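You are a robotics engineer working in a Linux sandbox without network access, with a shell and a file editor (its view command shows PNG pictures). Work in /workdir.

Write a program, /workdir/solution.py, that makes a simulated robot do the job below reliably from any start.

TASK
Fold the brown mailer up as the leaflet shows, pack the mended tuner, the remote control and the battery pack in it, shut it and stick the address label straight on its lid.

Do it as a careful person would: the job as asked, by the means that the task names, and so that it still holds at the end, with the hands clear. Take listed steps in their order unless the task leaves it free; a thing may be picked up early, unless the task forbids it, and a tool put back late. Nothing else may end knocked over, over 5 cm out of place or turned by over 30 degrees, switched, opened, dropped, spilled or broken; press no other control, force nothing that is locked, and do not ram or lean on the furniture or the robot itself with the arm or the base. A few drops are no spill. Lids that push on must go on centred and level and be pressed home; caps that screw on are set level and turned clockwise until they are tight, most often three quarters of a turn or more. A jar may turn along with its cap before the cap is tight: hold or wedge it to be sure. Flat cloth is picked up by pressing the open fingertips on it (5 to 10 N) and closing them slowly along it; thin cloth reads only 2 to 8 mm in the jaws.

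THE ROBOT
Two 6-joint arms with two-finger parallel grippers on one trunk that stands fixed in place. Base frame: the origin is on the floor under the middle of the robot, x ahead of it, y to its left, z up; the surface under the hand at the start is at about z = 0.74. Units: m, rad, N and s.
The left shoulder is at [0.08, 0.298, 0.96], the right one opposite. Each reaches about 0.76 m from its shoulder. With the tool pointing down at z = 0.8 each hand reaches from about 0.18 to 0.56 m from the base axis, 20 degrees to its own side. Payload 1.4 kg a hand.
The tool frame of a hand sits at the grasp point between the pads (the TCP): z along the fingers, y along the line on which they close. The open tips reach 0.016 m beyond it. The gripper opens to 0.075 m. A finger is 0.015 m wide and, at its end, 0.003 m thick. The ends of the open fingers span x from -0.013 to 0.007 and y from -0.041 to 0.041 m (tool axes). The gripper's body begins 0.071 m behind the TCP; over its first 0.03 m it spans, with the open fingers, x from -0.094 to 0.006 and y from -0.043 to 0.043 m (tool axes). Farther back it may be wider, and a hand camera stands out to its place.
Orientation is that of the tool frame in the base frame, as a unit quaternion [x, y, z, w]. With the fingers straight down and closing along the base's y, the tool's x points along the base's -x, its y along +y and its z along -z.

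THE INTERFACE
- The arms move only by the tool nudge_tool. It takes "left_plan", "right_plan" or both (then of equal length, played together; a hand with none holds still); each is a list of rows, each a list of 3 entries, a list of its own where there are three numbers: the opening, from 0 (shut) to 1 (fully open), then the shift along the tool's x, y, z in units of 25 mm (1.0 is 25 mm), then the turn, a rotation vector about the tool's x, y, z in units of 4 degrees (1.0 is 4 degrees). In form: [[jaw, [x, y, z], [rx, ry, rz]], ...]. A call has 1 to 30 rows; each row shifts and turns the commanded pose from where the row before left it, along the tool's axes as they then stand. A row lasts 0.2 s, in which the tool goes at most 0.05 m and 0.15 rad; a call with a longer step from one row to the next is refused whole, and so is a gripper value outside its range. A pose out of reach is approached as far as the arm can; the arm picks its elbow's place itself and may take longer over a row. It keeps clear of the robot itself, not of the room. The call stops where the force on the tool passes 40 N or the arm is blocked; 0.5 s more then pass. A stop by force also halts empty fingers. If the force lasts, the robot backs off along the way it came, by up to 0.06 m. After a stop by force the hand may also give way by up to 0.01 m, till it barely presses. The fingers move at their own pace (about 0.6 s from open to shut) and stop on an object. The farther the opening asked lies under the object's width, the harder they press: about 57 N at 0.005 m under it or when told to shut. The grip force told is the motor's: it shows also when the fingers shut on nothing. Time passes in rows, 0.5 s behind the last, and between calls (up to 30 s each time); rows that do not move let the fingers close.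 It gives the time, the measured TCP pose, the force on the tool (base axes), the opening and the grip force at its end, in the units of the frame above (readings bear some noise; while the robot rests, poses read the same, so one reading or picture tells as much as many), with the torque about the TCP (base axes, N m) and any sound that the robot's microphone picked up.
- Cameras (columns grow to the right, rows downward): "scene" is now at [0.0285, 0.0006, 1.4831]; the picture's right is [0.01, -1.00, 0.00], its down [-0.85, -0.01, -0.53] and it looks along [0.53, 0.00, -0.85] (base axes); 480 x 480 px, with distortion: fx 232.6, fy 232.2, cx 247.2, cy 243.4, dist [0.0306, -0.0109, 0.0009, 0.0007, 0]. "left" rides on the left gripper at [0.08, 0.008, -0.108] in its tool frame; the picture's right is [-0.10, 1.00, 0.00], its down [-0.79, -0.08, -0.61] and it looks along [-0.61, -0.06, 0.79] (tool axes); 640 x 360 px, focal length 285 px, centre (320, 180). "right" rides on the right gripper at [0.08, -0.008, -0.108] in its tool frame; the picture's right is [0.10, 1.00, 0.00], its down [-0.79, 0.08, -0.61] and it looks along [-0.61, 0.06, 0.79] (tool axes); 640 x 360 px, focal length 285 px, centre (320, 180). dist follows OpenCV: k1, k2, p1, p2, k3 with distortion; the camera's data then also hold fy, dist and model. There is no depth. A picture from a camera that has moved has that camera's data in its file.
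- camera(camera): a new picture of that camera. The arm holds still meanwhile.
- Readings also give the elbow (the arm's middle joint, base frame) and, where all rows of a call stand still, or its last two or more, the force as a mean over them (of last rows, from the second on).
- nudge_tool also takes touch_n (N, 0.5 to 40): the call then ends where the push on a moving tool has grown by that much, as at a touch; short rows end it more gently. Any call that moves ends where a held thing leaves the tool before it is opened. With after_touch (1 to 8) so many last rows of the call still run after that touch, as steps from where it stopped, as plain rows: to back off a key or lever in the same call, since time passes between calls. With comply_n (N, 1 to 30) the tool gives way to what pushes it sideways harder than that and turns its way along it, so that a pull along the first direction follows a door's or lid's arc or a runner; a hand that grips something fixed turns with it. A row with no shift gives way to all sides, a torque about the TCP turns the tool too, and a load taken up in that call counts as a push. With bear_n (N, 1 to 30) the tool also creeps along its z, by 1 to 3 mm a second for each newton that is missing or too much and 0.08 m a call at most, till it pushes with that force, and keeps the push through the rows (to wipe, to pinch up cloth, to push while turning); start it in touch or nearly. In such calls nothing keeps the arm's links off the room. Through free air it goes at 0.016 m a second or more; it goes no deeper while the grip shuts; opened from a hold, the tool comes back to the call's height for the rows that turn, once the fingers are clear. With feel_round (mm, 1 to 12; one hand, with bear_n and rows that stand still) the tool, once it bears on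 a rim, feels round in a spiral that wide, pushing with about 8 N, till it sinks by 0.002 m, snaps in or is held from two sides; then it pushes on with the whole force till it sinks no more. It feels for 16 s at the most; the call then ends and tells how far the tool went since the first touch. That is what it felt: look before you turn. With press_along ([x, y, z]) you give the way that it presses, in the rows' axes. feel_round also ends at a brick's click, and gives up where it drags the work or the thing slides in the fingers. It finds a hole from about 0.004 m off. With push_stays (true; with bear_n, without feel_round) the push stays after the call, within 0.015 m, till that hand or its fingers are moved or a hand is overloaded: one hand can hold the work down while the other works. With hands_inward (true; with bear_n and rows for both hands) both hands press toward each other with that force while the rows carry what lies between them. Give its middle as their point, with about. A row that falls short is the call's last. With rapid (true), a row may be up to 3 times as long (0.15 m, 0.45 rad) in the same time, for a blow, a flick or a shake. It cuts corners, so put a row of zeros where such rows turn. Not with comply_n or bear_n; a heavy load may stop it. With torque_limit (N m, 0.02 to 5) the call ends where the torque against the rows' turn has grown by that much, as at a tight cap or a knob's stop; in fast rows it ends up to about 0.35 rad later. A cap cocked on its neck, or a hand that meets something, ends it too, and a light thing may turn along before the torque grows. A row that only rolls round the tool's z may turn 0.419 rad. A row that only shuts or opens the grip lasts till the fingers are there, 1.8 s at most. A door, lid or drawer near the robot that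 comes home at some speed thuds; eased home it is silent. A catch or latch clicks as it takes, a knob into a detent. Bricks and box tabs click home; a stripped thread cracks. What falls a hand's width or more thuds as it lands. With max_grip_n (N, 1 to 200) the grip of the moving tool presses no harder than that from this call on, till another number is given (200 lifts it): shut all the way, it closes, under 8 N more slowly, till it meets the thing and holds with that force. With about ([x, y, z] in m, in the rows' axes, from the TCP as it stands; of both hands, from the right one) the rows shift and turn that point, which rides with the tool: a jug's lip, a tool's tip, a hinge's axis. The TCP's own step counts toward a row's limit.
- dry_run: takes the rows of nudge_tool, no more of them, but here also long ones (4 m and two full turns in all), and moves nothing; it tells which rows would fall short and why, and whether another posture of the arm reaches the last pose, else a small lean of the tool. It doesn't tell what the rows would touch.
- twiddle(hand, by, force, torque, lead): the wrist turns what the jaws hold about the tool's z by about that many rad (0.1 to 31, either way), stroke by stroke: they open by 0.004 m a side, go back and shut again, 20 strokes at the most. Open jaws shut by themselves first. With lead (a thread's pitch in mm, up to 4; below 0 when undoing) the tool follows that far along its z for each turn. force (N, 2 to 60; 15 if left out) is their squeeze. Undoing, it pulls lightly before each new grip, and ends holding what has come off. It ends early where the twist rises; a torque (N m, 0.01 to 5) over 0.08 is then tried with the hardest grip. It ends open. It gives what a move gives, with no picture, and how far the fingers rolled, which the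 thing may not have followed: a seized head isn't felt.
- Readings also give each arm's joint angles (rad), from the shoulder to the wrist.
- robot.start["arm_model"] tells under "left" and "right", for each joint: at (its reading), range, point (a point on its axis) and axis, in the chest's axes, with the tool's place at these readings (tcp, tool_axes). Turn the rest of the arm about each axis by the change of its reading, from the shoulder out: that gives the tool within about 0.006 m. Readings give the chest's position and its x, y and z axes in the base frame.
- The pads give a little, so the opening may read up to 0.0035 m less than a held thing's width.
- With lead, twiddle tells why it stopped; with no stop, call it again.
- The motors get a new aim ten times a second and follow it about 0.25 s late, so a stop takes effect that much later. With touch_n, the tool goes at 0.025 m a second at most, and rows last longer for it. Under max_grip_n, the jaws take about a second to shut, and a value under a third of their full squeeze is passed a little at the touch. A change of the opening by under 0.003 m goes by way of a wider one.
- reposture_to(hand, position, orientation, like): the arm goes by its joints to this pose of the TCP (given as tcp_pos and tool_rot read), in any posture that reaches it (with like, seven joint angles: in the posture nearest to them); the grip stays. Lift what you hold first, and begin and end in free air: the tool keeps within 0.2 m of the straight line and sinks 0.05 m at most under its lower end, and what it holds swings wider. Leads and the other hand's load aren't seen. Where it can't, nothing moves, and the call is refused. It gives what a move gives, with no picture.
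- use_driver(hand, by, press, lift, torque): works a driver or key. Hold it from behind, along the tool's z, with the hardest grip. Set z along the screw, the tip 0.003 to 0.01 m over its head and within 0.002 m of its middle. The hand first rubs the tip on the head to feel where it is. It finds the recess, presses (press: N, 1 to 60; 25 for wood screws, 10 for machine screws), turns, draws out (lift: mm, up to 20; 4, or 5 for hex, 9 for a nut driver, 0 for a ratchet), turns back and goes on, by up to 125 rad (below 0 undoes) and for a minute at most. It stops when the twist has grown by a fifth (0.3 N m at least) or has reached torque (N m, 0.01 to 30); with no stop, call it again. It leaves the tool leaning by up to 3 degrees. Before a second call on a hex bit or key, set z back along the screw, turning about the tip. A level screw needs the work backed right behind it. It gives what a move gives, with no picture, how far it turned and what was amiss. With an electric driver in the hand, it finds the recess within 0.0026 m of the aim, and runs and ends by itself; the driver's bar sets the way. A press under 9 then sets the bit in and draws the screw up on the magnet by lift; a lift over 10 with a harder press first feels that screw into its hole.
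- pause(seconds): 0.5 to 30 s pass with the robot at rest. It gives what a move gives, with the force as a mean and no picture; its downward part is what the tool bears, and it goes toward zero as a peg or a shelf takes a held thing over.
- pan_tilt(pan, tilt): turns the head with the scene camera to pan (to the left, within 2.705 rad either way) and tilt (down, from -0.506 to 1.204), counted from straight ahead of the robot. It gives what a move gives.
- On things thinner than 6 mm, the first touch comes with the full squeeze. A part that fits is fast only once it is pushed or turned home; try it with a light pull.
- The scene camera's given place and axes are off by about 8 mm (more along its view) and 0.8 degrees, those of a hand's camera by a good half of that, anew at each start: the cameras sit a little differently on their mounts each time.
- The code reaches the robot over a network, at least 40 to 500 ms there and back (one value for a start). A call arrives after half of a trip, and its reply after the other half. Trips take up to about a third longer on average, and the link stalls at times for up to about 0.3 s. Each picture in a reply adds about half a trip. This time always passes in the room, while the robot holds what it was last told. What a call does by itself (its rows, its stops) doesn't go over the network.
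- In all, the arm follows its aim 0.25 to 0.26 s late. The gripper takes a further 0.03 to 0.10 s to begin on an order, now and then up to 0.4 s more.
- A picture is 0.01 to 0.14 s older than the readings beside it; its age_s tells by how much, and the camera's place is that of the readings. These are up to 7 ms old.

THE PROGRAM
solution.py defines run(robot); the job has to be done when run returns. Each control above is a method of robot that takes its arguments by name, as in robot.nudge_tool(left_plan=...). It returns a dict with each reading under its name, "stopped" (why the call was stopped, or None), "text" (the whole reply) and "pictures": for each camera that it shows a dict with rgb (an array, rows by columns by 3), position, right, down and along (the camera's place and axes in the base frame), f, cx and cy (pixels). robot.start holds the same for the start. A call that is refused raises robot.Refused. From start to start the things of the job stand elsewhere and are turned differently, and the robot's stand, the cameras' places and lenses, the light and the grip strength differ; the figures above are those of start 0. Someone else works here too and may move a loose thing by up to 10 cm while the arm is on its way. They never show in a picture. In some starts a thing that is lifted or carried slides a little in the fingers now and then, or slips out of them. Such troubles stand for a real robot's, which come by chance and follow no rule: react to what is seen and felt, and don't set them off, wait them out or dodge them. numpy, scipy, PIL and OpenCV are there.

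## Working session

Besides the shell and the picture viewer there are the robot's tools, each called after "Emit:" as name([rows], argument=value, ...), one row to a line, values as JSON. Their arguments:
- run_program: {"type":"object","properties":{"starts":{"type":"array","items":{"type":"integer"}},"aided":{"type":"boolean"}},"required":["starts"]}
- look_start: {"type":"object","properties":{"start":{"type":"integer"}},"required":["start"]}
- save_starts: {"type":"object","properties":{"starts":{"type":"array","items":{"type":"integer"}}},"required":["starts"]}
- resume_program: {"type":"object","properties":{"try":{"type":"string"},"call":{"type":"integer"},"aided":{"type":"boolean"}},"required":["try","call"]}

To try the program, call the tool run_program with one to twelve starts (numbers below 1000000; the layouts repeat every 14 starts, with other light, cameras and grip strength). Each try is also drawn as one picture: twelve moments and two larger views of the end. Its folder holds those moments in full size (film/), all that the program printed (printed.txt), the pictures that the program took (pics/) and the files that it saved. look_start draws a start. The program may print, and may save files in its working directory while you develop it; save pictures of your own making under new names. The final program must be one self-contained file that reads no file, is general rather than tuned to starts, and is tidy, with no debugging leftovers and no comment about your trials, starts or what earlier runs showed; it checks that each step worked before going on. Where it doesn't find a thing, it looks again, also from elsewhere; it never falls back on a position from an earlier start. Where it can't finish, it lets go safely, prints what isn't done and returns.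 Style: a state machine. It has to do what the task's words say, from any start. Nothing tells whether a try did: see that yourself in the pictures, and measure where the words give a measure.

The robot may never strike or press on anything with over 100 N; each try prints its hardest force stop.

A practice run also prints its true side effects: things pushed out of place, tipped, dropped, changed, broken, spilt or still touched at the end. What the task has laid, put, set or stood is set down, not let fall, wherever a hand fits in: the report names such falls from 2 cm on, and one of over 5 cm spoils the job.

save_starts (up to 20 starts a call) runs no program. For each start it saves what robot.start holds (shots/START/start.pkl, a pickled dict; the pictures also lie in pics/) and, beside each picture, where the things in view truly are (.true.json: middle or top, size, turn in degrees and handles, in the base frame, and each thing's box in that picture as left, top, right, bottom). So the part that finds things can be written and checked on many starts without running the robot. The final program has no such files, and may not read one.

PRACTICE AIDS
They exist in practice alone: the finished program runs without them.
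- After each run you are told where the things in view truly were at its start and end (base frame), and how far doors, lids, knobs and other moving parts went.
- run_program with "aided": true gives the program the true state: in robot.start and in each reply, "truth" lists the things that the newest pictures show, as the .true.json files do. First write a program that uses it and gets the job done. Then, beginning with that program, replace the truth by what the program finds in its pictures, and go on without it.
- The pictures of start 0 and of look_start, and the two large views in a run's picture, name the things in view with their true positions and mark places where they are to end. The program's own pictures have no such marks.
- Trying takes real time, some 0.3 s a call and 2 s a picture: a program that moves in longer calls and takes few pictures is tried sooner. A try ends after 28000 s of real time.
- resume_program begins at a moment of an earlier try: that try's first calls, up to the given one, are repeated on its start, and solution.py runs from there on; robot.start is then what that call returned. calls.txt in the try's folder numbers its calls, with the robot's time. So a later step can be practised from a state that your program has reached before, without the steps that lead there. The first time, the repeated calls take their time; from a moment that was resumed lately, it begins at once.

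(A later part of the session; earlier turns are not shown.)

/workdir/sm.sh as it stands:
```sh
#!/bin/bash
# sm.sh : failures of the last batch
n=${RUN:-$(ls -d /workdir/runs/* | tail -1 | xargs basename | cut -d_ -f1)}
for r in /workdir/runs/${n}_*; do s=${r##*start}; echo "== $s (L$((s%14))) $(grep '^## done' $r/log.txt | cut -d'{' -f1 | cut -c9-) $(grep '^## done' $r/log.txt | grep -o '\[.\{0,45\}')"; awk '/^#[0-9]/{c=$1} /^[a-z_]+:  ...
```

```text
truly, at the end (base frame, m): brown mailer middle [0.421, -0.054, 0.741], turned -75.0 degrees; mended tuner middle [0.443, -0.014, 0.752], turned 106.0 degrees; brown mailer inside top [0.425, -0.053, 0.743], turned -75.0 degrees; remote control middle [0.388, -0.069, 0.751], turned -164.0 degrees; battery pack middle [0.464, -0.108, 0.751], turned 16.0 degrees; address label middle [0.438, -0.083, 0.847], turned -76.0 degrees; label feeder middle [0.401, -0.368, 0.777], turned -98.0 degrees; folded grey t-shirt middle [0.508, 0.511, 0.769], turned -89.0 degrees; folded grey t-shirt middle [0.525, 0.516, 0.749], turned -91.0 degrees; brown mailer right front ear middle [0.41, -0.161, 0.779], turned to 89.6 degrees (shut 90.0, open 0.0); brown mailer right wall top middle [0.447, -0.151, 0.815], turned to 87.1 degrees (shut 90.0, open 0.0); brown mailer right lid wing middle [0.439, -0.14, 0.822], turned to 100.3 degrees (shut 90.0, open 0.0); brown mailer tuck flap middle [0.345, -0.074, 0.874], turned to 31.8 degrees (shut 90.0, open 0.0); brown mailer right outer wall middle [0.448, -0.154, 0.778], turned to 89.6 degrees (shut 90.0, open 0.0); brown mailer front wall middle [0.356, -0.072, 0.778], turned to 84.3 degrees (shut 90.0, open 0.0); brown mailer lid middle [0.429, -0.052, 0.845], turned to 59.6 degrees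 (shut 90.0, open 0.0)
truly, parts that move: brown mailer right front ear turns from 90 (shut) to 0 (open) degrees: -0 at the start, -0 to 172 on the way, 89.6 at the end; brown mailer front wall turns from 90 (shut) to 0 (open) degrees: 0 at the start, 0 to 92.1 on the way, 84.3 at the end; brown mailer left inner wall turns from 90 (shut) to 0 (open) degrees: 0 at the start, 0 to 111.9 on the way, 90.7 at the end; brown mailer left front ear turns from 90 (shut) to 0 (open) degrees: -0 at the start, -0 to 172 on the way, 89.7 at the end; brown mailer left wall top turns from 90 (shut) to 0 (open) degrees: 0 at the start, 0 to 91 on the way, 88.7 at the end; brown mailer right outer wall turns from 90 (shut) to 0 (open) degrees: -0 at the start, -0.3 to 90.4 on the way, 89.6 at the end; brown mailer left outer wall turns from 90 (shut) to 0 (open) degrees: 0 at the start, -0.1 to 90.4 on the way, 89.6 at the end; brown mailer right wall top turns from 90 (shut) to 0 (open) degrees: 0 at the start, -0.3 to 91.1 on the way, 87.1 at the end

start 73: the program ran to its end; ended at 1135 s after 769 calls; force stops 0; side effects: none; picture: runs/106_start73/film.png
truly, at the start (base frame, m): brown mailer middle [0.349, -0.102, 0.742], turned -105.0 degrees; mended tuner middle [0.548, 0.152, 0.749], turned 28.0 degrees; brown mailer inside top [0.353, -0.103, 0.743], turned -105.0 degrees; remote control middle [0.367, 0.258, 0.748], turned -90.0 degrees; battery pack middle [0.278, 0.143, 0.748], turned 127.0 degrees; address label middle [0.328, -0.455, 0.815], turned -108.0 degrees; brown mailer right outer wall middle [0.314, -0.237, 0.742], turned to -0.0 degrees (shut 90.0, open 0.0); brown mailer right wall top middle [0.304, -0.276, 0.742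], turned to 0.0 degrees (shut 90.0, open 0.0); brown mailer right back ear middle [0.412, -0.252, 0.742], turned to -0.0 degrees (shut 90.0, open 0.0); brown mailer right inner wall middle [0.294, -0.314, 0.742], turned to 0.0 degrees (shut 90.0, open 0.0); brown mailer right front ear middle [0.221, -0.201, 0.742], turned to -0.0 degrees (shut 90.0, open 0.0); folded grey t-shirt middle [0.409, 0.461, 0.769], turned -89.0 degrees; brown mailer back wall middle [0.447, -0.128, 0.742], turned to 0.0 degrees (shut 90.0, open 0.0); brown mailer front wall middle [0.252, -0.077, 0.742], turned to -0.0 degrees (shut 90.0, open 0.0); folded grey t-shirt middle [0.426, 0.466, 0.749], turned -91.0 degrees; brown mailer right lid wing middle [0.512, -0.268, 0.742], turned to 1.0 degrees (shut 90.0, open 0.0)
truly, at the end (base frame, m): brown mailer middle [0.456, -0.04, 0.741], turned -111.0 degrees; mended tuner middle [0.49, -0.038, 0.752], turned -110.0 degrees; brown mailer inside top [0.46, -0.041, 0.743], turned -111.0 degrees; remote control middle [0.424, -0.034, 0.751], turned 160.0 degrees; battery pack middle [0.46, -0.1, 0.756], turned -22.0 degrees; address label middle [0.328, -0.455, 0.815], turned -108.0 degrees; label feeder middle [0.36, -0.465, 0.777], turned -108.0 degrees; folded grey t-shirt middle [0.409, 0.461, 0.769], turned -89.0 degrees; folded grey t-shirt middle [0.426, 0.466, 0.749], turned -91.0 degrees; brown mailer right wall top middle [0.42, -0.133, 0.815], turned to 86.9 degrees (shut 90.0, open 0.0); brown mailer right lid wing middle [0.419, -0.121, 0.823], turned to 97.0 degrees (shut 90.0, open 0.0); brown mailer right outer wall middle [0.419, -0.136, 0.778], turned to 89.6 degrees (shut 90.0, open 0.0); brown mailer right front ear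 middle [0.384, -0.119, 0.779], turned to 89.6 degrees (shut 90.0, open 0.0); green t-shirt middle [0.578, -0.506, 0.763], its own corners (two of the hem, then the upper outer ends) [[0.646, -0.447, 0.746], [0.562, -0.527, 0.742], [0.536, -0.339, 0.741], [0.7, -0.414, 0.741]], the middle of its top edge [0.594, -0.371, 0.748], 21% lying open; range knob middle [0.445, 0.7, 0.76], turned -90.0 degrees; brown mailer tuck flap middle [0.383, -0.012, 0.877], turned to 31.7 degrees (shut 90.0, open 0.0)
truly, parts that move: brown mailer right outer wall turns from 90 (shut) to 0 (open) degrees: -0 at the start, -0.3 to 90.4 on the way, 89.6 at the end; brown mailer right wall top turns from 90 (shut) to 0 (open) degrees: 0 at the start, -0.6 to 91.2 on the way, 86.9 at the end; brown mailer right back ear turns from 90 (shut) to 0 (open) degrees: -0 at the start, -5.2 to 169.4 on the way, 89.6 at the end; brown mailer right inner wall turns from 90 (shut) to 0 (open) degrees: 0 at the start, -0.8 to 111.6 on the way, 92.5 at the end; brown mailer right front ear turns from 90 (shut) to 0 (open) degrees: -0 at the start, -0 to 172 on the way, 89.6 at the end; brown mailer back wall turns from 90 (shut) to 0 (open) degrees: 0 at the start, 0 to 93.7 on the way, 91 at the end; brown mailer front wall turns from 90 (shut) to 0 (open) degrees: -0 at the start, -0 to 90.8 on the way, 84.3 at the end; brown mailer right lid wing turns from 90 (shut) to 0 (open) degrees: 1 at the start, -7.3 to 164.5 on the way, 97 at the end

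start 74: the program ran to its end; ended at 1095 s after 686 calls; force stops 0; side effects: none; picture: runs/106_start74/film.png
truly, at the start (base frame, m): brown mailer middle [0.383, -0.06, 0.741], turned -77.0 degrees; mended tuner middle [0.509, 0.192, 0.749], turned -37.0 degrees; brown mailer inside top [0.387, -0.059, 0.743], turned -77.0 degrees; remote control middle [0.311, 0.249, 0.748], turned -95.0 degrees; battery pack middle [0.654, 0.279, 0.748], turned 46.0 degrees; address label middle [0.33, -0.402, 0.815], turned -108.0 degrees; brown mailer left inner wall middle [0.333, 0.153, 0.741], turned to 0.0 degrees (shut 90.0, open 0.0); brown mailer left wall top middle [0.342, 0.115, 0.741], turned to 0.0 degrees (shut 90.0, open 0.0); label feeder middle [0.361, -0.412, 0.777], turned -108.0 degrees; brown mailer left outer wall middle [0.351, 0.076, 0.741], turned to -0.0 degrees (shut 90.0, open 0.0); brown mailer left back ear middle [0.45, 0.088, 0.741], turned to 0.0 degrees (shut 90.0, open 0.0); brown mailer left front ear middle [0.257, 0.043, 0.741], turned to -0.0 degrees (shut 90.0, open 0.0); brown mailer left lid wing middle [0.551, 0.102, 0.741], turned to 0.0 degrees (shut 90.0, open 0.0); brown mailer right inner wall middle [0.433, -0.274, 0.741], turned to 0.0 degrees (shut 90.0, open 0.0); brown mailer right front ear middle [0.316, -0.208, 0.741], turned to -0.0 degrees (shut 90.0, open 0.0); brown mailer back wall middle [0.481, -0.037, 0.741], turned to 0.0 degrees (shut 90.0, open 0.0)
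truly, at the end (base frame, m): address label middle [0.455, -0.084, 0.814], turned -74.0 degrees; label feeder middle [0.362, -0.412, 0.777], turned -108.0 degrees; folded grey t-shirt middle [0.408, 0.511, 0.769], turned -89.0 degrees; folded grey t-shirt middle [0.425, 0.516, 0.749], turned -91.0 degrees; brown mailer right front ear middle [0.444, -0.166, 0.779], turned to 89.5 degrees (shut 90.0, open 0.0); brown mailer right wall top middle [0.481, -0.156, 0.815], turned to 87.9 degrees (shut 90.0, open 0.0); green t-shirt middle [0.578, -0.456, 0.763], its own corners (two of the hem, then the upper outer ends) [[0.646, -0.396, 0.746], [0.562, -0.477, 0.742], [0.535, -0.291, 0.741], [0.7, -0.364, 0.742]], the middle of its top edge [0.594, -0.32, 0.748], 21% lying open; brown mailer right outer wall middle [0.482, -0.159, 0.778], turned to 89.6 degrees (shut 90.0, open 0.0); brown mailer right inner wall middle [0.48, -0.152, 0.779], turned to 91.5 degrees (shut 90.0, open 0.0); brown mailer right lid wing middle [0.479, -0.145, 0.785], turned to 95.1 degrees (shut 90.0, open 0.0); brown mailer front wall middle [0.388, -0.078, 0.778], turned to 84.5 degrees (shut 90.0, open 0.0); brown mailer tuck flap middle [0.394, -0.077, 0.777], turned to 87.8 degrees (shut 90.0, open 0.0)
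truly, parts that move: brown mailer left inner wall turns from 90 (shut) to 0 (open) degrees: 0 at the start, -0.3 to 108.1 on the way, 89.3 at the end; brown mailer left wall top turns from 90 (shut) to 0 (open) degrees: 0 at the start, -0.2 to 99.5 on the way, 90.1 at the end; brown mailer left outer wall turns from 90 (shut) to 0 (open) degrees: -0 at the start, -0 to 90.4 on the way, 89.6 at the end; brown mailer left back ear turns from 90 (shut) to 0 (open) degrees: 0 at the start, -4.5 to 172 on the way, 89.6 at the end; brown mailer left front ear turns from 90 (shut) to 0 (open) degrees: -0 at the start, -0 to 172 on the way, 89.6 at the end; brown mailer left lid wing turns from 90 (shut) to 0 (open) degrees: 0 at the start, -19.6 to 135.4 on the way, 89.2 at the end; brown mailer right inner wall turns from 90 (shut) to 0 (open) degrees: 0 at the start, -0.5 to 105.6 on the way, 91.5 at the end; brown mailer right front ear turns from 90 (shut) to 0 (open) degrees: -0 at the start, -0 to 172 on the way, 89.5 at the end

start 75: the program ran to its end; ended at 1038 s after 701 calls; force stops 0; side effects: none; picture: runs/106_start75/film.png
truly, at the start (base frame, m): brown mailer middle [0.38, 0.066, 0.742], turned -75.0 degrees; mended tuner middle [0.548, 0.339, 0.749], turned -13.0 degrees; brown mailer inside top [0.384, 0.067, 0.743], turned -75.0 degrees; remote control middle [0.345, 0.345, 0.748], turned -88.0 degrees; battery pack middle [0.688, 0.307, 0.748], turned -116.0 degrees; address label middle [0.344, -0.385, 0.815], turned -93.0 degrees; brown mailer right front ear middle [0.318, -0.085, 0.742], turned to 0.0 degrees (shut 90.0, open 0.0); brown mailer front wall middle [0.283, 0.039, 0.741], turned to 0.0 degrees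 (shut 90.0, open 0.0); brown mailer right outer wall middle [0.417, -0.07, 0.742], turned to 0.0 degrees (shut 90.0, open 0.0); brown mailer right wall top middle [0.427, -0.108, 0.742], turned to -0.0 degrees (shut 90.0, open 0.0); brown mailer right inner wall middle [0.437, -0.146, 0.742], turned to -0.0 degrees (shut 90.0, open 0.0); brown mailer left front ear middle [0.251, 0.164, 0.741], turned to -0.0 degrees (shut 90.0, open 0.0); brown mailer right back ear middle [0.51, -0.033, 0.742], turned to 0.0 degrees (shut 90.0, open 0.0); brown mailer back wall middle [0.477, 0.092, 0.742], turned to -0.0 degrees (shut 90.0, open 0.0); brown mailer left outer wall middle [0.344, 0.201, 0.742], turned to 0.1 degrees (shut 90.0, open 0.0); folded grey t-shirt middle [0.458, 0.561, 0.769], turned -89.0 degrees
truly, at the end (base frame, m): address label middle [0.454, -0.071, 0.814], turned -80.0 degrees; label feeder middle [0.377, -0.387, 0.777], turned -93.0 degrees; folded grey t-shirt middle [0.458, 0.561, 0.769], turned -89.0 degrees; folded grey t-shirt middle [0.475, 0.566, 0.749], turned -91.0 degrees; brown mailer right front ear middle [0.443, -0.162, 0.779], turned to 89.7 degrees (shut 90.0, open 0.0); brown mailer right wall top middle [0.481, -0.152, 0.815], turned to 87.4 degrees (shut 90.0, open 0.0); brown mailer right outer wall middle [0.482, -0.156, 0.778], turned to 89.6 degrees (shut 90.0, open 0.0); brown mailer right inner wall middle [0.48, -0.149, 0.779], turned to 92.0 degrees (shut 90.0, open 0.0); brown mailer right lid wing middle [0.482, -0.141, 0.785], turned to 96.1 degrees (shut 90.0, open 0.0); green t-shirt middle [0.629, -0.405, 0.762], its own corners (two of the hem, then the upper outer ends) [[0.696, -0.346, 0.746], [0.612,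 -0.427, 0.742], [0.59, -0.24, 0.741], [0.75, -0.314, 0.741]], the middle of its top edge [0.647, -0.272, 0.748], 21% lying open; brown mailer front wall middle [0.39, -0.072, 0.778], turned to 84.3 degrees (shut 90.0, open 0.0); brown mailer tuck flap middle [0.398, -0.07, 0.777], turned to 85.8 degrees (shut 90.0, open 0.0)
truly, parts that move: brown mailer right front ear turns from 90 (shut) to 0 (open) degrees: 0 at the start, 0 to 172 on the way, 89.7 at the end; brown mailer front wall turns from 90 (shut) to 0 (open) degrees: 0 at the start, -0.9 to 92.1 on the way, 84.3 at the end; brown mailer right outer wall turns from 90 (shut) to 0 (open) degrees: 0 at the start, -0.5 to 90.4 on the way, 89.6 at the end; brown mailer right wall top turns from 90 (shut) to 0 (open) degrees: -0 at the start, -0 to 90.8 on the way, 87.4 at the end; brown mailer right inner wall turns from 90 (shut) to 0 (open) degrees: -0 at the start, -0.1 to 111.4 on the way, 92 at the end; brown mailer left front ear turns from 90 (shut) to 0 (open) degrees: -0 at the start, -0 to 172 on the way, 89.7 at the end; brown mailer right back ear turns from 90 (shut) to 0 (open) degrees: 0 at the start, -5.5 to 169.9 on the way, 89.6 at the end; brown mailer back wall turns from 90 (shut) to 0 (open) degrees: -0 at the start, -0 to 89.9 on the way, 88.6 at the end

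start 76: the program ran to its end; ended at 1004 s after 680 calls; force stops 0; side effects: none; picture: runs/106_start76/film.png
truly, at the start (base frame, m): brown mailer middle [0.298, 0.048, 0.741], turned -74.0 degrees; mended tuner middle [0.492, 0.353, 0.749], turned -19.0 degrees; brown mailer inside top [0.302, 0.049, 0.743], turned -74.0 degrees; remote control middle [0.335, 0.376, 0.748], turned -68.0 degrees; battery pack middle [0.642, 0.268, 0.748], turned 142.0 degrees; address label middle [0.338, -0.325, 0.815], turned -104.0 degrees; brown mailer front wall middle [0.201, 0.02, 0.741], turned to 0.0 degrees (shut 90.0, open 0.0); brown mailer right front ear middle [0.238, -0.104, 0.741], turned to -0.0 degrees (shut 90.0, open 0.0); brown mailer right outer wall middle [0.337, -0.087, 0.741], turned to -0.0 degrees (shut 90.0, open 0.0); brown mailer right wall top middle [0.348, -0.125, 0.741], turned to 0.0 degrees (shut 90.0, open 0.0); brown mailer left back ear middle [0.357, 0.199, 0.741], turned to 0.0 degrees (shut 90.0, open 0.0); brown mailer back wall middle [0.395, 0.075, 0.741], turned to -0.0 degrees (shut 90.0, open 0.0); brown mailer left wall top middle [0.248, 0.22, 0.741], turned to 0.0 degrees (shut 90.0, open 0.0); brown mailer left outer wall middle [0.259, 0.182, 0.741], turned to 0.0 degrees (shut 90.0, open 0.0); brown mailer left inner wall middle [0.237, 0.258, 0.741], turned to 0.0 degrees (shut 90.0, open 0.0); brown mailer right back ear middle [0.429, -0.049, 0.741], turned to 0.0 degrees (shut 90.0, open 0.0)
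truly, at the end (base frame, m): brown mailer middle [0.424, 0.018, 0.741], turned -45.0 degrees; mended tuner middle [0.431, 0.051, 0.752], turned -48.0 degrees; brown mailer inside top [0.427, 0.021, 0.743], turned -45.0 degrees; remote control middle [0.509, 0.426, 0.748], turned -75.0 degrees; battery pack middle [0.501, 0.502, 0.787], turned 116.0 degrees; address label middle [0.338, -0.325, 0.815], turned -104.0 degrees; label feeder middle [0.37, -0.333, 0.777], turned -104.0 degrees; brown mailer left lid wing middle [0.389, 0.152, 0.877], turned to -1.0 degrees (shut 90.0, open 0.0); folded grey t-shirt middle [0.409, 0.611, 0.769], turned -88.0 degrees; folded grey t-shirt middle [0.426, 0.617, 0.749], turned -91.0 degrees; brown mailer left wall top middle [0.353, 0.089, 0.815], turned to 89.2 degrees (shut 90.0, open 0.0); green t-shirt middle [0.578, -0.356, 0.763], its own corners (two of the hem, then the upper outer ends) [[0.646, -0.296, 0.746], [0.562, -0.377, 0.742], [0.535, -0.191, 0.741], [0.7, -0.264, 0.741]], the middle of its top edge [0.594, -0.22, 0.748], 21% lying open; brown mailer tuck flap middle [0.48, 0.074, 0.971], turned to 0.0 degrees (shut 90.0, open 0.0); brown mailer left outer wall middle [0.351, 0.091, 0.778], turned to 89.6 degrees (shut 90.0, open 0.0); brown mailer lid middle [0.474, 0.068, 0.877], turned to -5.5 degrees (shut 90.0, open 0.0)
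truly, parts that move: brown mailer front wall turns from 90 (shut) to 0 (open) degrees: 0 at the start, -2.7 to 91.1 on the way, 84.5 at the end; brown mailer right front ear turns from 90 (shut) to 0 (open) degrees: -0 at the start, -0 to 172 on the way, 89.5 at the end; brown mailer right outer wall turns from 90 (shut) to 0 (open) degrees: -0 at the start, -0.3 to 90.4 on the way, 89.6 at the end; brown mailer right wall top turns from 90 (shut) to 0 (open) degrees: 0 at the start, -0.3 to 90.6 on the way, 88.1 at the end; brown mailer left back ear turns from 90 (shut) to 0 (open) degrees: 0 at the start, -4.6 to 170.6 on the way, 89.9 at the end; brown mailer back wall turns from 90 (shut) to 0 (open) degrees: -0 at the start, -0 to 91 on the way, 90 at the end; brown mailer left wall top turns from 90 (shut) to 0 (open) degrees: 0 at the start, -0.7 to 98.5 on the way, 89.2 at the end; brown mailer left outer wall turns from 90 (shut) to 0 (open) degrees: 0 at the start, -0.9 to 90.4 on the way, 89.6 at the end

start 77: the program ran to its end; ended at 960 s after 553 calls; force stops 2, the hardest at 40 N; side effects: none; picture: runs/106_start77/film.png
truly, at the start (base frame, m): brown mailer middle [0.339, -0.079, 0.741], turned -87.0 degrees; mended tuner middle [0.462, 0.175, 0.749], turned 24.0 degrees; brown mailer inside top [0.343, -0.079, 0.743], turned -87.0 degrees; remote control middle [0.224, 0.223, 0.748], turned -91.0 degrees; battery pack middle [0.563, 0.225, 0.748], turned -43.0 degrees; address label middle [0.284, -0.462, 0.815], turned -100.0 degrees; brown mailer right outer wall middle [0.345, -0.219, 0.741], turned to -0.0 degrees (shut 90.0, open 0.0); brown mailer right wall top middle [0.347, -0.259, 0.741], turned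 to 0.0 degrees (shut 90.0, open 0.0); brown mailer right inner wall middle [0.348, -0.298, 0.741], turned to 0.0 degrees (shut 90.0, open 0.0); brown mailer right front ear middle [0.245, -0.212, 0.741], turned to -0.0 degrees (shut 90.0, open 0.0); brown mailer right back ear middle [0.443, -0.203, 0.741], turned to 0.0 degrees (shut 90.0, open 0.0); folded grey t-shirt middle [0.359, 0.461, 0.769], turned -89.0 degrees; brown mailer front wall middle [0.238, -0.084, 0.741], turned to 0.0 degrees (shut 90.0, open 0.0); brown mailer back wall middle [0.439, -0.075, 0.741], turned to 0.0 degrees (shut 90.0, open 0.0); folded grey t-shirt middle [0.376, 0.466, 0.749], turned -91.0 degrees; brown mailer right lid wing middle [0.544, -0.19, 0.741], turned to 0.0 degrees (shut 90.0, open 0.0)
truly, at the end (base frame, m): brown mailer middle [0.431, -0.012, 0.741], turned -92.0 degrees; mended tuner middle [0.602, 0.291, 0.749], turned 2.0 degrees; brown mailer inside top [0.435, -0.012, 0.743], turned -92.0 degrees; remote control middle [0.44, 0.285, 0.748], turned -92.0 degrees; battery pack middle [0.582, 0.431, 0.748], turned -75.0 degrees; address label middle [0.284, -0.462, 0.815], turned -100.0 degrees; label feeder middle [0.317, -0.468, 0.777], turned -100.0 degrees; folded grey t-shirt middle [0.358, 0.462, 0.769], turned -88.0 degrees; folded grey t-shirt middle [0.376, 0.466, 0.749], turned -91.0 degrees; brown mailer left inner wall middle [0.438, 0.169, 0.826], turned to 1.0 degrees (shut 90.0, open 0.0); brown mailer right inner wall middle [0.423, -0.231, 0.747], turned to 0.0 degrees (shut 90.0, open 0.0); green t-shirt middle [0.528, -0.506, 0.763], its own corners (two of the hem, then the upper outer ends) [[0.596, -0.447, 0.746], [0.512, -0.527, 0.742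], [0.487, -0.342, 0.741], [0.65, -0.414, 0.741]], the middle of its top edge [0.544, -0.371, 0.748], 21% lying open; brown mailer right wall top middle [0.424, -0.191, 0.745], turned to 0.1 degrees (shut 90.0, open 0.0); brown mailer left wall top middle [0.437, 0.147, 0.794], turned to 13.1 degrees (shut 90.0, open 0.0); brown mailer right front ear middle [0.365, -0.116, 0.787], turned to 76.9 degrees (shut 90.0, open 0.0); black socket collar middle [0.34, 0.705, 0.753], turned -90.0 degrees
truly, parts that move: brown mailer right outer wall turns from 90 (shut) to 0 (open) degrees: -0 at the start, -0.3 to 15.5 on the way, 2.7 at the end; brown mailer right wall top turns from 90 (shut) to 0 (open) degrees: 0 at the start, 0 to 0.6 on the way, 0.1 at the end; brown mailer right inner wall turns from 90 (shut) to 0 (open) degrees: 0 at the start, 0 to 0.3 on the way, 0 at the end; brown mailer right front ear turns from 90 (shut) to 0 (open) degrees: -0 at the start, -0 to 172 on the way, 76.9 at the end; brown mailer right back ear turns from 90 (shut) to 0 (open) degrees: 0 at the start, -5.3 to 118.1 on the way, 60.5 at the end; brown mailer front wall turns from 90 (shut) to 0 (open) degrees: 0 at the start, 0 to 92.1 on the way, 53.4 at the end; brown mailer back wall turns from 90 (shut) to 0 (open) degrees: 0 at the start, 0 to 92.1 on the way, 64.7 at the end; brown mailer right lid wing turns from 90 (shut) to 0 (open) degrees: 0 at the start, -8.5 to 6.2 on the way, 1 at the end

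start 81: the program ran to its end; ended at 1208 s after 711 calls; force stops 0; side effects: none; picture: runs/106_start81/film.png
truly, at the start (base frame, m): brown mailer middle [0.386, -0.011, 0.741], turned -87.0 degrees; mended tuner middle [0.548, 0.233, 0.749], turned 5.0 degrees; brown mailer inside top [0.39, -0.011, 0.743], turned -87.0 degrees; remote control middle [0.358, 0.298, 0.748], turned -81.0 degrees; battery pack middle [0.706, 0.187, 0.748], turned -135.0 degrees; address label middle [0.378, -0.364, 0.815], turned -98.0 degrees; brown mailer left inner wall middle [0.375, 0.208, 0.741], turned to 0.0 degrees (shut 90.0, open 0.0); brown mailer left wall top middle [0.377, 0.168, 0.741], turned to 0.0 degrees (shut 90.0, open 0.0); brown mailer left outer wall middle [0.379, 0.129, 0.741], turned to 0.0 degrees (shut 90.0, open 0.0); brown mailer left front ear middle [0.281, 0.113, 0.741], turned to -0.0 degrees (shut 90.0, open 0.0); brown mailer front wall middle [0.286, -0.016, 0.741], turned to 0.0 degrees (shut 90.0, open 0.0); brown mailer right front ear middle [0.293, -0.145, 0.741], turned to -0.0 degrees (shut 90.0, open 0.0); brown mailer left back ear middle [0.479, 0.122, 0.741], turned to 0.0 degrees (shut 90.0, open 0.0); brown mailer right outer wall middle [0.393, -0.151, 0.741], turned to -0.0 degrees (shut 90.0, open 0.0); brown mailer right wall top middle [0.395, -0.191, 0.741], turned to 0.0 degrees (shut 90.0, open 0.0); brown mailer right inner wall middle [0.397, -0.23, 0.741], turned to 0.0 degrees (shut 90.0, open 0.0)
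truly, at the end (base frame, m): brown mailer middle [0.499, -0.028, 0.741], turned -57.0 degrees; mended tuner middle [0.512, 0.0, 0.752], turned -55.0 degrees; battery pack middle [0.554, -0.068, 0.751], turned -146.0 degrees; address label middle [0.378, -0.364, 0.815], turned -98.0 degrees; label feeder middle [0.411, -0.369, 0.777], turned -98.0 degrees; folded grey t-shirt middle [0.459, 0.511, 0.769], turned -89.0 degrees; folded grey t-shirt middle [0.476, 0.516, 0.749], turned -91.0 degrees; brown mailer tuck flap middle [0.434, -0.07, 0.882], turned to 23.6 degrees (shut 90.0, open 0.0); green t-shirt middle [0.628, -0.456, 0.763], its own corners (two of the hem, then the upper outer ends) [[0.696, -0.397, 0.746], [0.612, -0.477, 0.742], [0.585, -0.291, 0.741], [0.75, -0.364, 0.742]], the middle of its top edge [0.644, -0.321, 0.748], 21% lying open; brown mailer right front ear middle [0.52, -0.133, 0.779], turned to 89.6 degrees (shut 90.0, open 0.0); brown mailer left wall top middle [0.445, 0.056, 0.815], turned to 88.9 degrees (shut 90.0, open 0.0); brown mailer left lid wing middle [0.444, 0.047, 0.823], turned to 88.6 degrees (shut 90.0, open 0.0)
truly, parts that move: brown mailer left inner wall turns from 90 (shut) to 0 (open) degrees: 0 at the start, -0.5 to 110.7 on the way, 90.5 at the end; brown mailer left wall top turns from 90 (shut) to 0 (open) degrees: 0 at the start, -0.3 to 99.4 on the way, 88.9 at the end; brown mailer left outer wall turns from 90 (shut) to 0 (open) degrees: 0 at the start, 0 to 90.4 on the way, 89.6 at the end; brown mailer left front ear turns from 90 (shut) to 0 (open) degrees: -0 at the start, -0 to 172 on the way, 89.6 at the end; brown mailer front wall turns from 90 (shut) to 0 (open) degrees: 0 at the start,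 0 to 92.1 on the way, 84.3 at the end; brown mailer right front ear turns from 90 (shut) to 0 (open) degrees: -0 at the start, -0 to 172 on the way, 89.6 at the end; brown mailer left back ear turns from 90 (shut) to 0 (open) degrees: 0 at the start, -4.8 to 172 on the way, 89.6 at the end; brown mailer right outer wall turns from 90 (shut) to 0 (open) degrees: -0 at the start, -0.2 to 90.4 on the way, 89.6 at the end
```

```bash
cd /workdir; cp -r src old/src_106; grep VARIANT runs/106_*/log.txt | sed 's/runs.106_start//; s/.log.txt:VARIANT//' | tr '\n' ';'; echo; bash sm.sh | cut -c1-170
```

```text
57 0.0145;64 0.0145;68 0.0115;70 0.0145;71 0.0115;72 0.0115;73 0.0145;74 0.0115;75 0.0115;76 0.0115;77 0.0115;81 0.0115;
== 57 (L1) call 852 t 1381 14:18:52  ['the address label is not stuck straight on t
   #127 take_wing: the wing does not stay bent
   #686 turn_parcel: the mailer does not look as it should
   #746 lay_label: the mailer does not look as it should
   #791 press_label: the label is not on the lid
   #837 press_label: the label is not on the lid
== 64 (L8) call 835 t 1357 14:19:04  ['the address label is not stuck straight on t
   #596 turn_parcel: the mailer does not look as it should
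   #665 lay_label: the label is not in the fingers
   #740 press_label: the mailer has moved
   #778 turn_parcel: the mailer does not look as it should
   #821 press_label: the label is not on the lid
== 68 (L12) call 650 t 1080 14:12:40  []
== 70 (L0) call 710 t 1019 14:13:41  []
== 71 (L1) call 848 t 1341 14:18:18  ['the lid is not shut', 'the address label is 
   #582 press_lid: the lid does not stay shut
   #665 press_lid: the lid does not stay shut
   #698 press_lid: the lid does not stay shut
   #774 press_lid: the lid does not stay shut
   #832 lower_lid: the mailer does not look as it should
== 72 (L2) call 831 t 1269 14:17:31  ['the address label is not stuck straight on t
   #582 press_lid: the lid does not stay shut
   #685 turn_parcel: the mailer does not look as it should
   #746 lay_label: the mailer does not look as it should
   #788 press_label: the label is not on the lid
   #816 turn_parcel: the mailer does not look as it should
== 73 (L3) call 769 t 1135 14:14:00  ['the lid is not shut', 'the address label is 
   #447 pack: the battery pack slipped from the fingers
   #512 pack: the remote control slipped from the fingers
   #550 pack: the remote control slipped from the fingers
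   #675 press_lid: the lid does not stay shut
   #754 press_lid: the lid does not stay shut
== 74 (L4) call 686 t 1095 14:12:29  []
== 75 (L5) call 701 t 1038 14:13:48  ['the address label is not stuck straight on t
== 76 (L6) call 680 t 1004 14:12:38  ['the battery pack is not packed', 'the remote
   #470 pack: the mended tuner is not to be seen
   #545 pack: the battery pack is not to be seen
   #586 pack: the battery pack is not to be seen
   #628 pack: the battery pack is not to be seen
   #670 pack: the battery pack is not to be seen
== 77 (L7) call 553 t 960 14:11:28  ['the mailer is not folded up', 'the mended tu
   #291 roll_side: the inner wall did not come down against the ears
   #363 square_back_wall: the mailer does not look as it should
   #405 retake_wing: the wing is not between the fingers
   #438 raise_front_wall: the mailer does not look as it should
   #538 square_back_wall: the ears do not hold the walls up
== 81 (L11) call 711 t 1207 14:15:22  ['the address label is not stuck straight on t
   #588 turn_parcel: the mailer does not look as it should
   #617 turn_parcel: the mailer does not look as it should
   #656 turn_parcel: the mailer does not look as it should
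   #676 assess: the mailer does not look as it should
   #696 assess: the mailer does not look as it should
```

```bash
cd /workdir && for s in 57 81 74; do awk '/^## lower_lid/{p=1} p{print} /^## (turn_parcel|release)/{if(p) exit}' runs/106_start$s/log.txt | cut -c1-150 | grep -v "miss" ; done; awk '/^## tuck_in/{p=1} p{print} /^## (turn_parcel|release)/{if(p) exit}' runs/105_start58/log.txt | cut -c1-150 | grep -v miss
```

```text
## lower_lid call 636 t 1026 14:10:58
#637 lower_lid+7: (439,-4)y3  | le(-1,0,-5)F(-5,-2,-1) re(-1,-2,-2)F(-6,3,-1)
   LOOK#641 lower_lid+8 q0.34 0.4s mv(-10,-4,1) err(-11,-1,1.3) Lid=1 T=48
#642 lower_lid+11: (439,-4)y3  | le(1,-1,-2)F(2,-1,-1) re(-3,1,-7)F(6,-3,0)
#643 lower_lid+12: (436,-6)y3 Lid=1 lw=125 rw=124 | le(2,0,-3)F(6,3,-1) re(-1,1,-3)F(5,-3,-1)
#644 lower_lid+14: (411,-8)y3 Lid=49 ri=92 lw=130 rw=132 | le(-9,-4,-3)F(3,1,4) re(-11,4,-3)F(0,-3,2)
#645 lower_lid+15: (411,-8)y3 rw=159 | re(-11,3,-2)F(-2,-4,-2)w14.4
#646 lower_lid+17: (407,-7)y3 Lid=47 lw=88 rw=158 | le(4,-1,2)F(0,-1,-2) re(-4,1,-2)F(3,1,0)w14.7
## tuck_in call 646 t 1045 14:11:31
#647 tuck_in+12: (407,-7)y3 B=90 | le(0,1,-2)F(-3,0,-2)
   LOOK#651 tuck_in+13 q0.37 0.4s mv(-10,-1,-0) err(-1,-1,0.9) Lid=48/46 T=46/38 lw=88/88
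#652 tuck_in+16: (402,-10)y-1 Lid=45 | le(-3,-1,-2)F(-4,2,-2) re(-2,-1,0)F(3,0,-1)w14.7
#653 tuck_in+17: (402,-10)y-1 Lid=46 T=50 | le(1,-1,3)F(3,-2,2) re(-3,-2,-2)F(2,0,-2)w14.4
#654 tuck_in+18: (407,-9)y-2 Lid=53 T=77 | le(-4,4,-6)F(0,-2,2) re(-8,-1,-4)F(3,1,-4)w14.4
   !! stopped in row 6 (left hand): the held thing left the tool; the commanded pose is now the measured one
#658 tuck_in+19: (422,-11)y-7 Lid=64 T=88 rw=160 | le(-4,4,-3)F(-1,-1,1) re(-6,-2,-9)F(2,-2,3)w14.7
#659 tuck_in+20: (423,-13)y-7 Lid=76 T=74 | le(-6,3,-6)F(-2,1,6) re(-3,-5,-9)F(1,0,3)w14.4
#660 tuck_in+21: (424,-13)y-7 rt=87 | re(-2,-3,-7)F(1,0,3)
#661 tuck_in+22: (430,-13)y-6 T=66 rw=96 | re(0,1,-2)F(-1,2,-3)
#662 tuck_in+23: (430,-13)y-6 Lid=78 T=49 | le(-5,8,-11)F(-3,3,2)
## press_lid call 662 t 1070 14:12:17
#663 press_lid+1: (430,-12)y-6 Lid=87 T=20 | le(-1,1,2)F(1,0,13)
#664 press_lid+2: (430,-12)y-6 Lid=74 T=36 | le(4,-2,1)F(1,0,-2)
#665 press_lid+3: (429,-9)y-8 Lid=58 | le(-2,0,-3)F(0,0,-2) re(-1,-3,-1)F(-3,-2,-1)
   LOOK#669 press_lid+4 q0.27 1.8s mv(7,2,-6) err(-17,1,5.4) Lid=92/58 T=83/38 rw=90/96
   LOOK#669 press_lid+4 q0.27 1.2s mv(8,6,-4) err(-16,4,7.6) Lid=60/58 T=57/38 rw=90/96
## finish_lid call 669 t 1084 14:12:44
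## turn_parcel call 669 t 1084 14:12:44
## lower_lid call 538 t 894 14:08:15
#539 lower_lid+7: (444,-2)y1  | le(-3,1,-5)F(-5,-3,0) re(-3,-2,-2)F(-8,2,0)
   LOOK#543 lower_lid+8 q0.42 0.6s mv(-1,-1,1) err(-4,1,0.3) Lid=5/2 T=41
#544 lower_lid+11: (444,-2)y1  | le(-3,-1,-2)F(5,1,-1) re(0,-1,-1)F(5,-3,0)
#545 lower_lid+12: (441,-1)y2 lw=126 rw=127 | le(-3,-1,-2)F(6,3,-2) re(-2,1,-1)F(6,-4,-2)
#546 lower_lid+14: (427,-2)y2 Lid=47 lw=133 rw=133 | le(-12,-7,-3)F(1,2,4) re(-10,5,-2)F(0,-3,4)
#547 lower_lid+15: (427,-2)y2 rw=165 | re(-10,4,-3)F(0,-2,-1)w11.8
#548 lower_lid+17: (421,-3)y1 Lid=45 lw=88 | le(1,-1,-1)F(0,-1,-3) re(-3,-1,-2)F(3,0,-1)w12.0
## tuck_in call 548 t 915 14:08:47
#549 tuck_in+12: (421,-3)y1 B=91 | le(-2,-1,-2)F(-4,0,0)
   LOOK#553 tuck_in+13 q0.48 0.5s mv(-12,-0,-1) err(-4,1,-1.1) Lid=49/45 lw=89/88 rw=156/164
#554 tuck_in+16: (417,-7)y-3  | le(-5,-4,-1)F(-5,3,-2) re(2,-4,-1)F(4,0,-2)w12.0
#555 tuck_in+17: (417,-7)y-3 T=48 | le(2,-2,2)F(5,-1,2) re(1,-4,-2)F(2,-1,-2)w11.8
#556 tuck_in+18: (418,-6)y-5 Lid=51 T=80 | le(-4,3,-6)F(2,-3,2) re(-4,-3,-5)F(3,-1,-5)w11.8
   !! stopped in row 6 (left hand): the held thing left the tool; the commanded pose is now the measured one
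#560 tuck_in+19: (429,-9)y-9 Lid=61 T=89 | le(-8,3,0)F(-1,0,3) re(-3,-4,-9)F(3,-1,4)w12.0
#561 tuck_in+20: (433,-12)y-10 Lid=74 T=79 | le(-7,1,-6)F(-3,2,7) re(1,-7,-9)F(2,-1,2)w12.2
#562 tuck_in+21: (433,-12)y-10 rw=161 | re(0,-4,-7)F(2,1,1)
#563 tuck_in+22: (439,-13)y-10 Lid=78 T=69 rw=99 | re(-1,1,-1)F(0,1,-3)
#564 tuck_in+23: (439,-13)y-10 T=49 | le(-8,7,-10)F(-4,2,1)
## press_lid call 564 t 942 14:09:36
#565 press_lid+1: (439,-12)y-10 Lid=87 T=16 | le(1,0,2)F(0,0,13)
#566 press_lid+2: (439,-12)y-10 Lid=74 T=34 | le(3,-2,0)F(1,0,-2)
#567 press_lid+3: (438,-9)y-11 Lid=57 | le(0,1,-2)F(0,0,-3) re(-1,-2,-2)F(-4,-3,-2)
   LOOK#571 press_lid+4 q0.22 1.3s mv(-2,-1,-4) err(-24,2,7.2) Lid=88/57 T=87/35 rw=90/99
   LOOK#571 press_lid+4 q0.19 0.8s mv(-0,3,-0) err(-23,6,10.8) Lid=59/57 T=59/35 rw=90/99
## finish_lid call 571 t 956 14:10:04
## turn_parcel call 571 t 956 14:10:04
## lower_lid call 534 t 855 14:06:42
#535 lower_lid+7: (438,0)y0  | le(-3,0,-4)F(-6,-3,1) re(-1,0,-5)F(5,-4,-1)
   LOOK#540 lower_lid+8 q0.41 0.5s mv(-0,-1,1) err(-0,1,-0.5) Lid=1 T=43
#541 lower_lid+11: (438,0)y0  | le(0,0,0)F(4,3,0) re(-1,1,-5)F(4,-1,-1)
#542 lower_lid+12: (435,2)y0 lw=127 rw=125 | le(-3,-1,-3)F(6,3,-2) re(-1,1,-2)F(6,-3,-2)
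#543 lower_lid+14: (420,4)y-1 Lid=48 rt=88 lw=135 rw=129 | le(-11,-5,-2)F(2,2,4) re(-11,5,-3)F(0,-2,3)
#544 lower_lid+15: (421,5)y0 rw=164 | re(-10,5,-4)F(-1,-3,-3)w11.4
#545 lower_lid+17: (415,5)y-1 Lid=46 lw=88 rw=162 | le(0,0,-1)F(0,-2,-3) re(-4,1,-4)F(3,1,-2)w11.7
## tuck_in call 545 t 877 14:07:13
#546 tuck_in+12: (415,5)y-1  | le(-2,1,-1)F(-4,-1,-1)
   LOOK#550 tuck_in+13 q0.45 0.4s mv(-12,4,-2) err(-1,-0,-1.1) Lid=48/46 lw=88/88 rw=155/162
#551 tuck_in+16: (411,3)y-5 B=90 Lid=45 | le(-4,0,-2)F(-5,3,-1) re(2,-4,-2)F(3,0,-1)w11.7
#552 tuck_in+17: (411,3)y-5 Lid=46 T=51 | le(-1,0,1)F(5,-1,2) re(0,-4,-4)F(2,0,-3)w11.4
#553 tuck_in+18: (412,3)y-5 Lid=52 T=82 rw=165 | le(-4,4,-7)F(1,-3,2) re(-6,-2,-5)F(4,0,-3)w11.4
#554 tuck_in+19: (426,0)y-12 Lid=61 T=100 | le(-4,4,-2)F(0,-2,0) re(-4,-3,-10)F(4,-2,3)w11.7
#555 tuck_in+20: (427,-1)y-12 Lid=71 rw=163 | le(0,2,-1)F(1,0,4) re(0,-4,-6)F(2,-1,1)w11.7
#556 tuck_in+21: (427,-1)y-12 rw=154 | re(-1,-3,-6)F(1,1,1)
#557 tuck_in+22: (427,-3)y-12 rw=95 | re(-7,-1,-10)F(2,0,2)
#558 tuck_in+23: (413,-3)y-16 Lid=72 | le(-4,4,-7)F(-3,1,1)
## press_lid call 558 t 898 14:07:55
#559 press_lid+1: (411,-2)y-16 Lid=91 T=88 | le(1,0,-4)F(1,-1,10)
#560 press_lid+2: (411,-2)y-16  | le(-3,1,-2)F(-1,0,-3)
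#561 press_lid+3: (411,-2)y-16  | le(-3,0,-1)F(0,-1,-2) re(-1,-2,-2)F(-3,-3,-2)
   LOOK#565 press_lid+4 q0.34 0.4s mv(-6,-5,-11) err(-4,0,3.3) B=85/91 Lid=98/91 T=84/88 rw=90/95
   LOOK#565 press_lid+4 q0.26 1.5s mv(-2,-6,-10) err(0,1,4.2) Lid=69/91 T=55/88 rw=90/95
## finish_lid call 565 t 911 14:08:16
## turn_parcel call 565 t 911 14:08:16
## tuck_in call 535 t 900 13:27:57
#536 tuck_in+12: (401,0)y2 B=87 | le(-3,2,-2)F(-4,-1,-1)
   LOOK#540 tuck_in+13 q0.40 0.5s mv(-17,-1,-3) err(-1,-2,-1.4) Lid=50/50 lw=86/88
#541 tuck_in+16: (396,-10)y-3  | le(-5,0,-3)F(-5,3,-2) re(0,-3,-5)F(4,0,-2)w6.5
#542 tuck_in+17: (396,-10)y-3 T=50 | le(1,0,0)F(3,-2,1) re(1,-3,-4)F(2,0,-1)w6.5
#543 tuck_in+18: (396,-10)y-3 T=88 | le(3,2,-1)F(3,-3,3) re(-1,-3,-5)F(5,0,-6)w6.5
#544 tuck_in+19: (397,-10)y-4 B=89 Lid=56 T=121 | le(1,1,4)F(0,-1,1) re(-3,-2,-6)F(2,-2,4)w6.5
#545 tuck_in+20: (397,-10)y-4 Lid=68 T=115 | le(0,-1,2)F(1,0,5) re(1,-2,-3)F(1,-1,4)w6.5
#546 tuck_in+21: (398,-10)y-4 Lid=69 rw=158 | re(-1,-1,-3)F(1,1,2)
#547 tuck_in+22: (398,-10)y-4 T=114 rw=103 | re(-5,1,-5)F(1,0,1)
#548 tuck_in+23: (397,-9)y-4 Lid=73 T=98 | le(-4,6,-7)F(-3,1,2)
## press_lid call 548 t 923 13:28:30
#549 press_lid+1: (395,-6)y-4 Lid=92 T=87 | le(5,0,-4)F(1,0,10)
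#550 press_lid+2: (394,-6)y-4  | le(-4,3,-6)F(0,1,-3)
#551 press_lid+3: (394,-6)y-4  | le(-3,2,-2)F(-1,0,-2) re(0,-1,-1)F(-4,-2,-2)
   LOOK#555 press_lid+4 q0.38 0.4s mv(-4,-6,-5) err(3,-2,-0.5) B=79/90 Lid=103/92 rw=90/103
   LOOK#555 press_lid+4 q0.34 0.4s mv(-4,-6,-5) err(3,-2,-0.4) B=81/90 Lid=64/92 T=56/87 rw=90/103
## finish_lid call 555 t 936 13:28:48
## turn_parcel call 555 t 936 13:28:48
```

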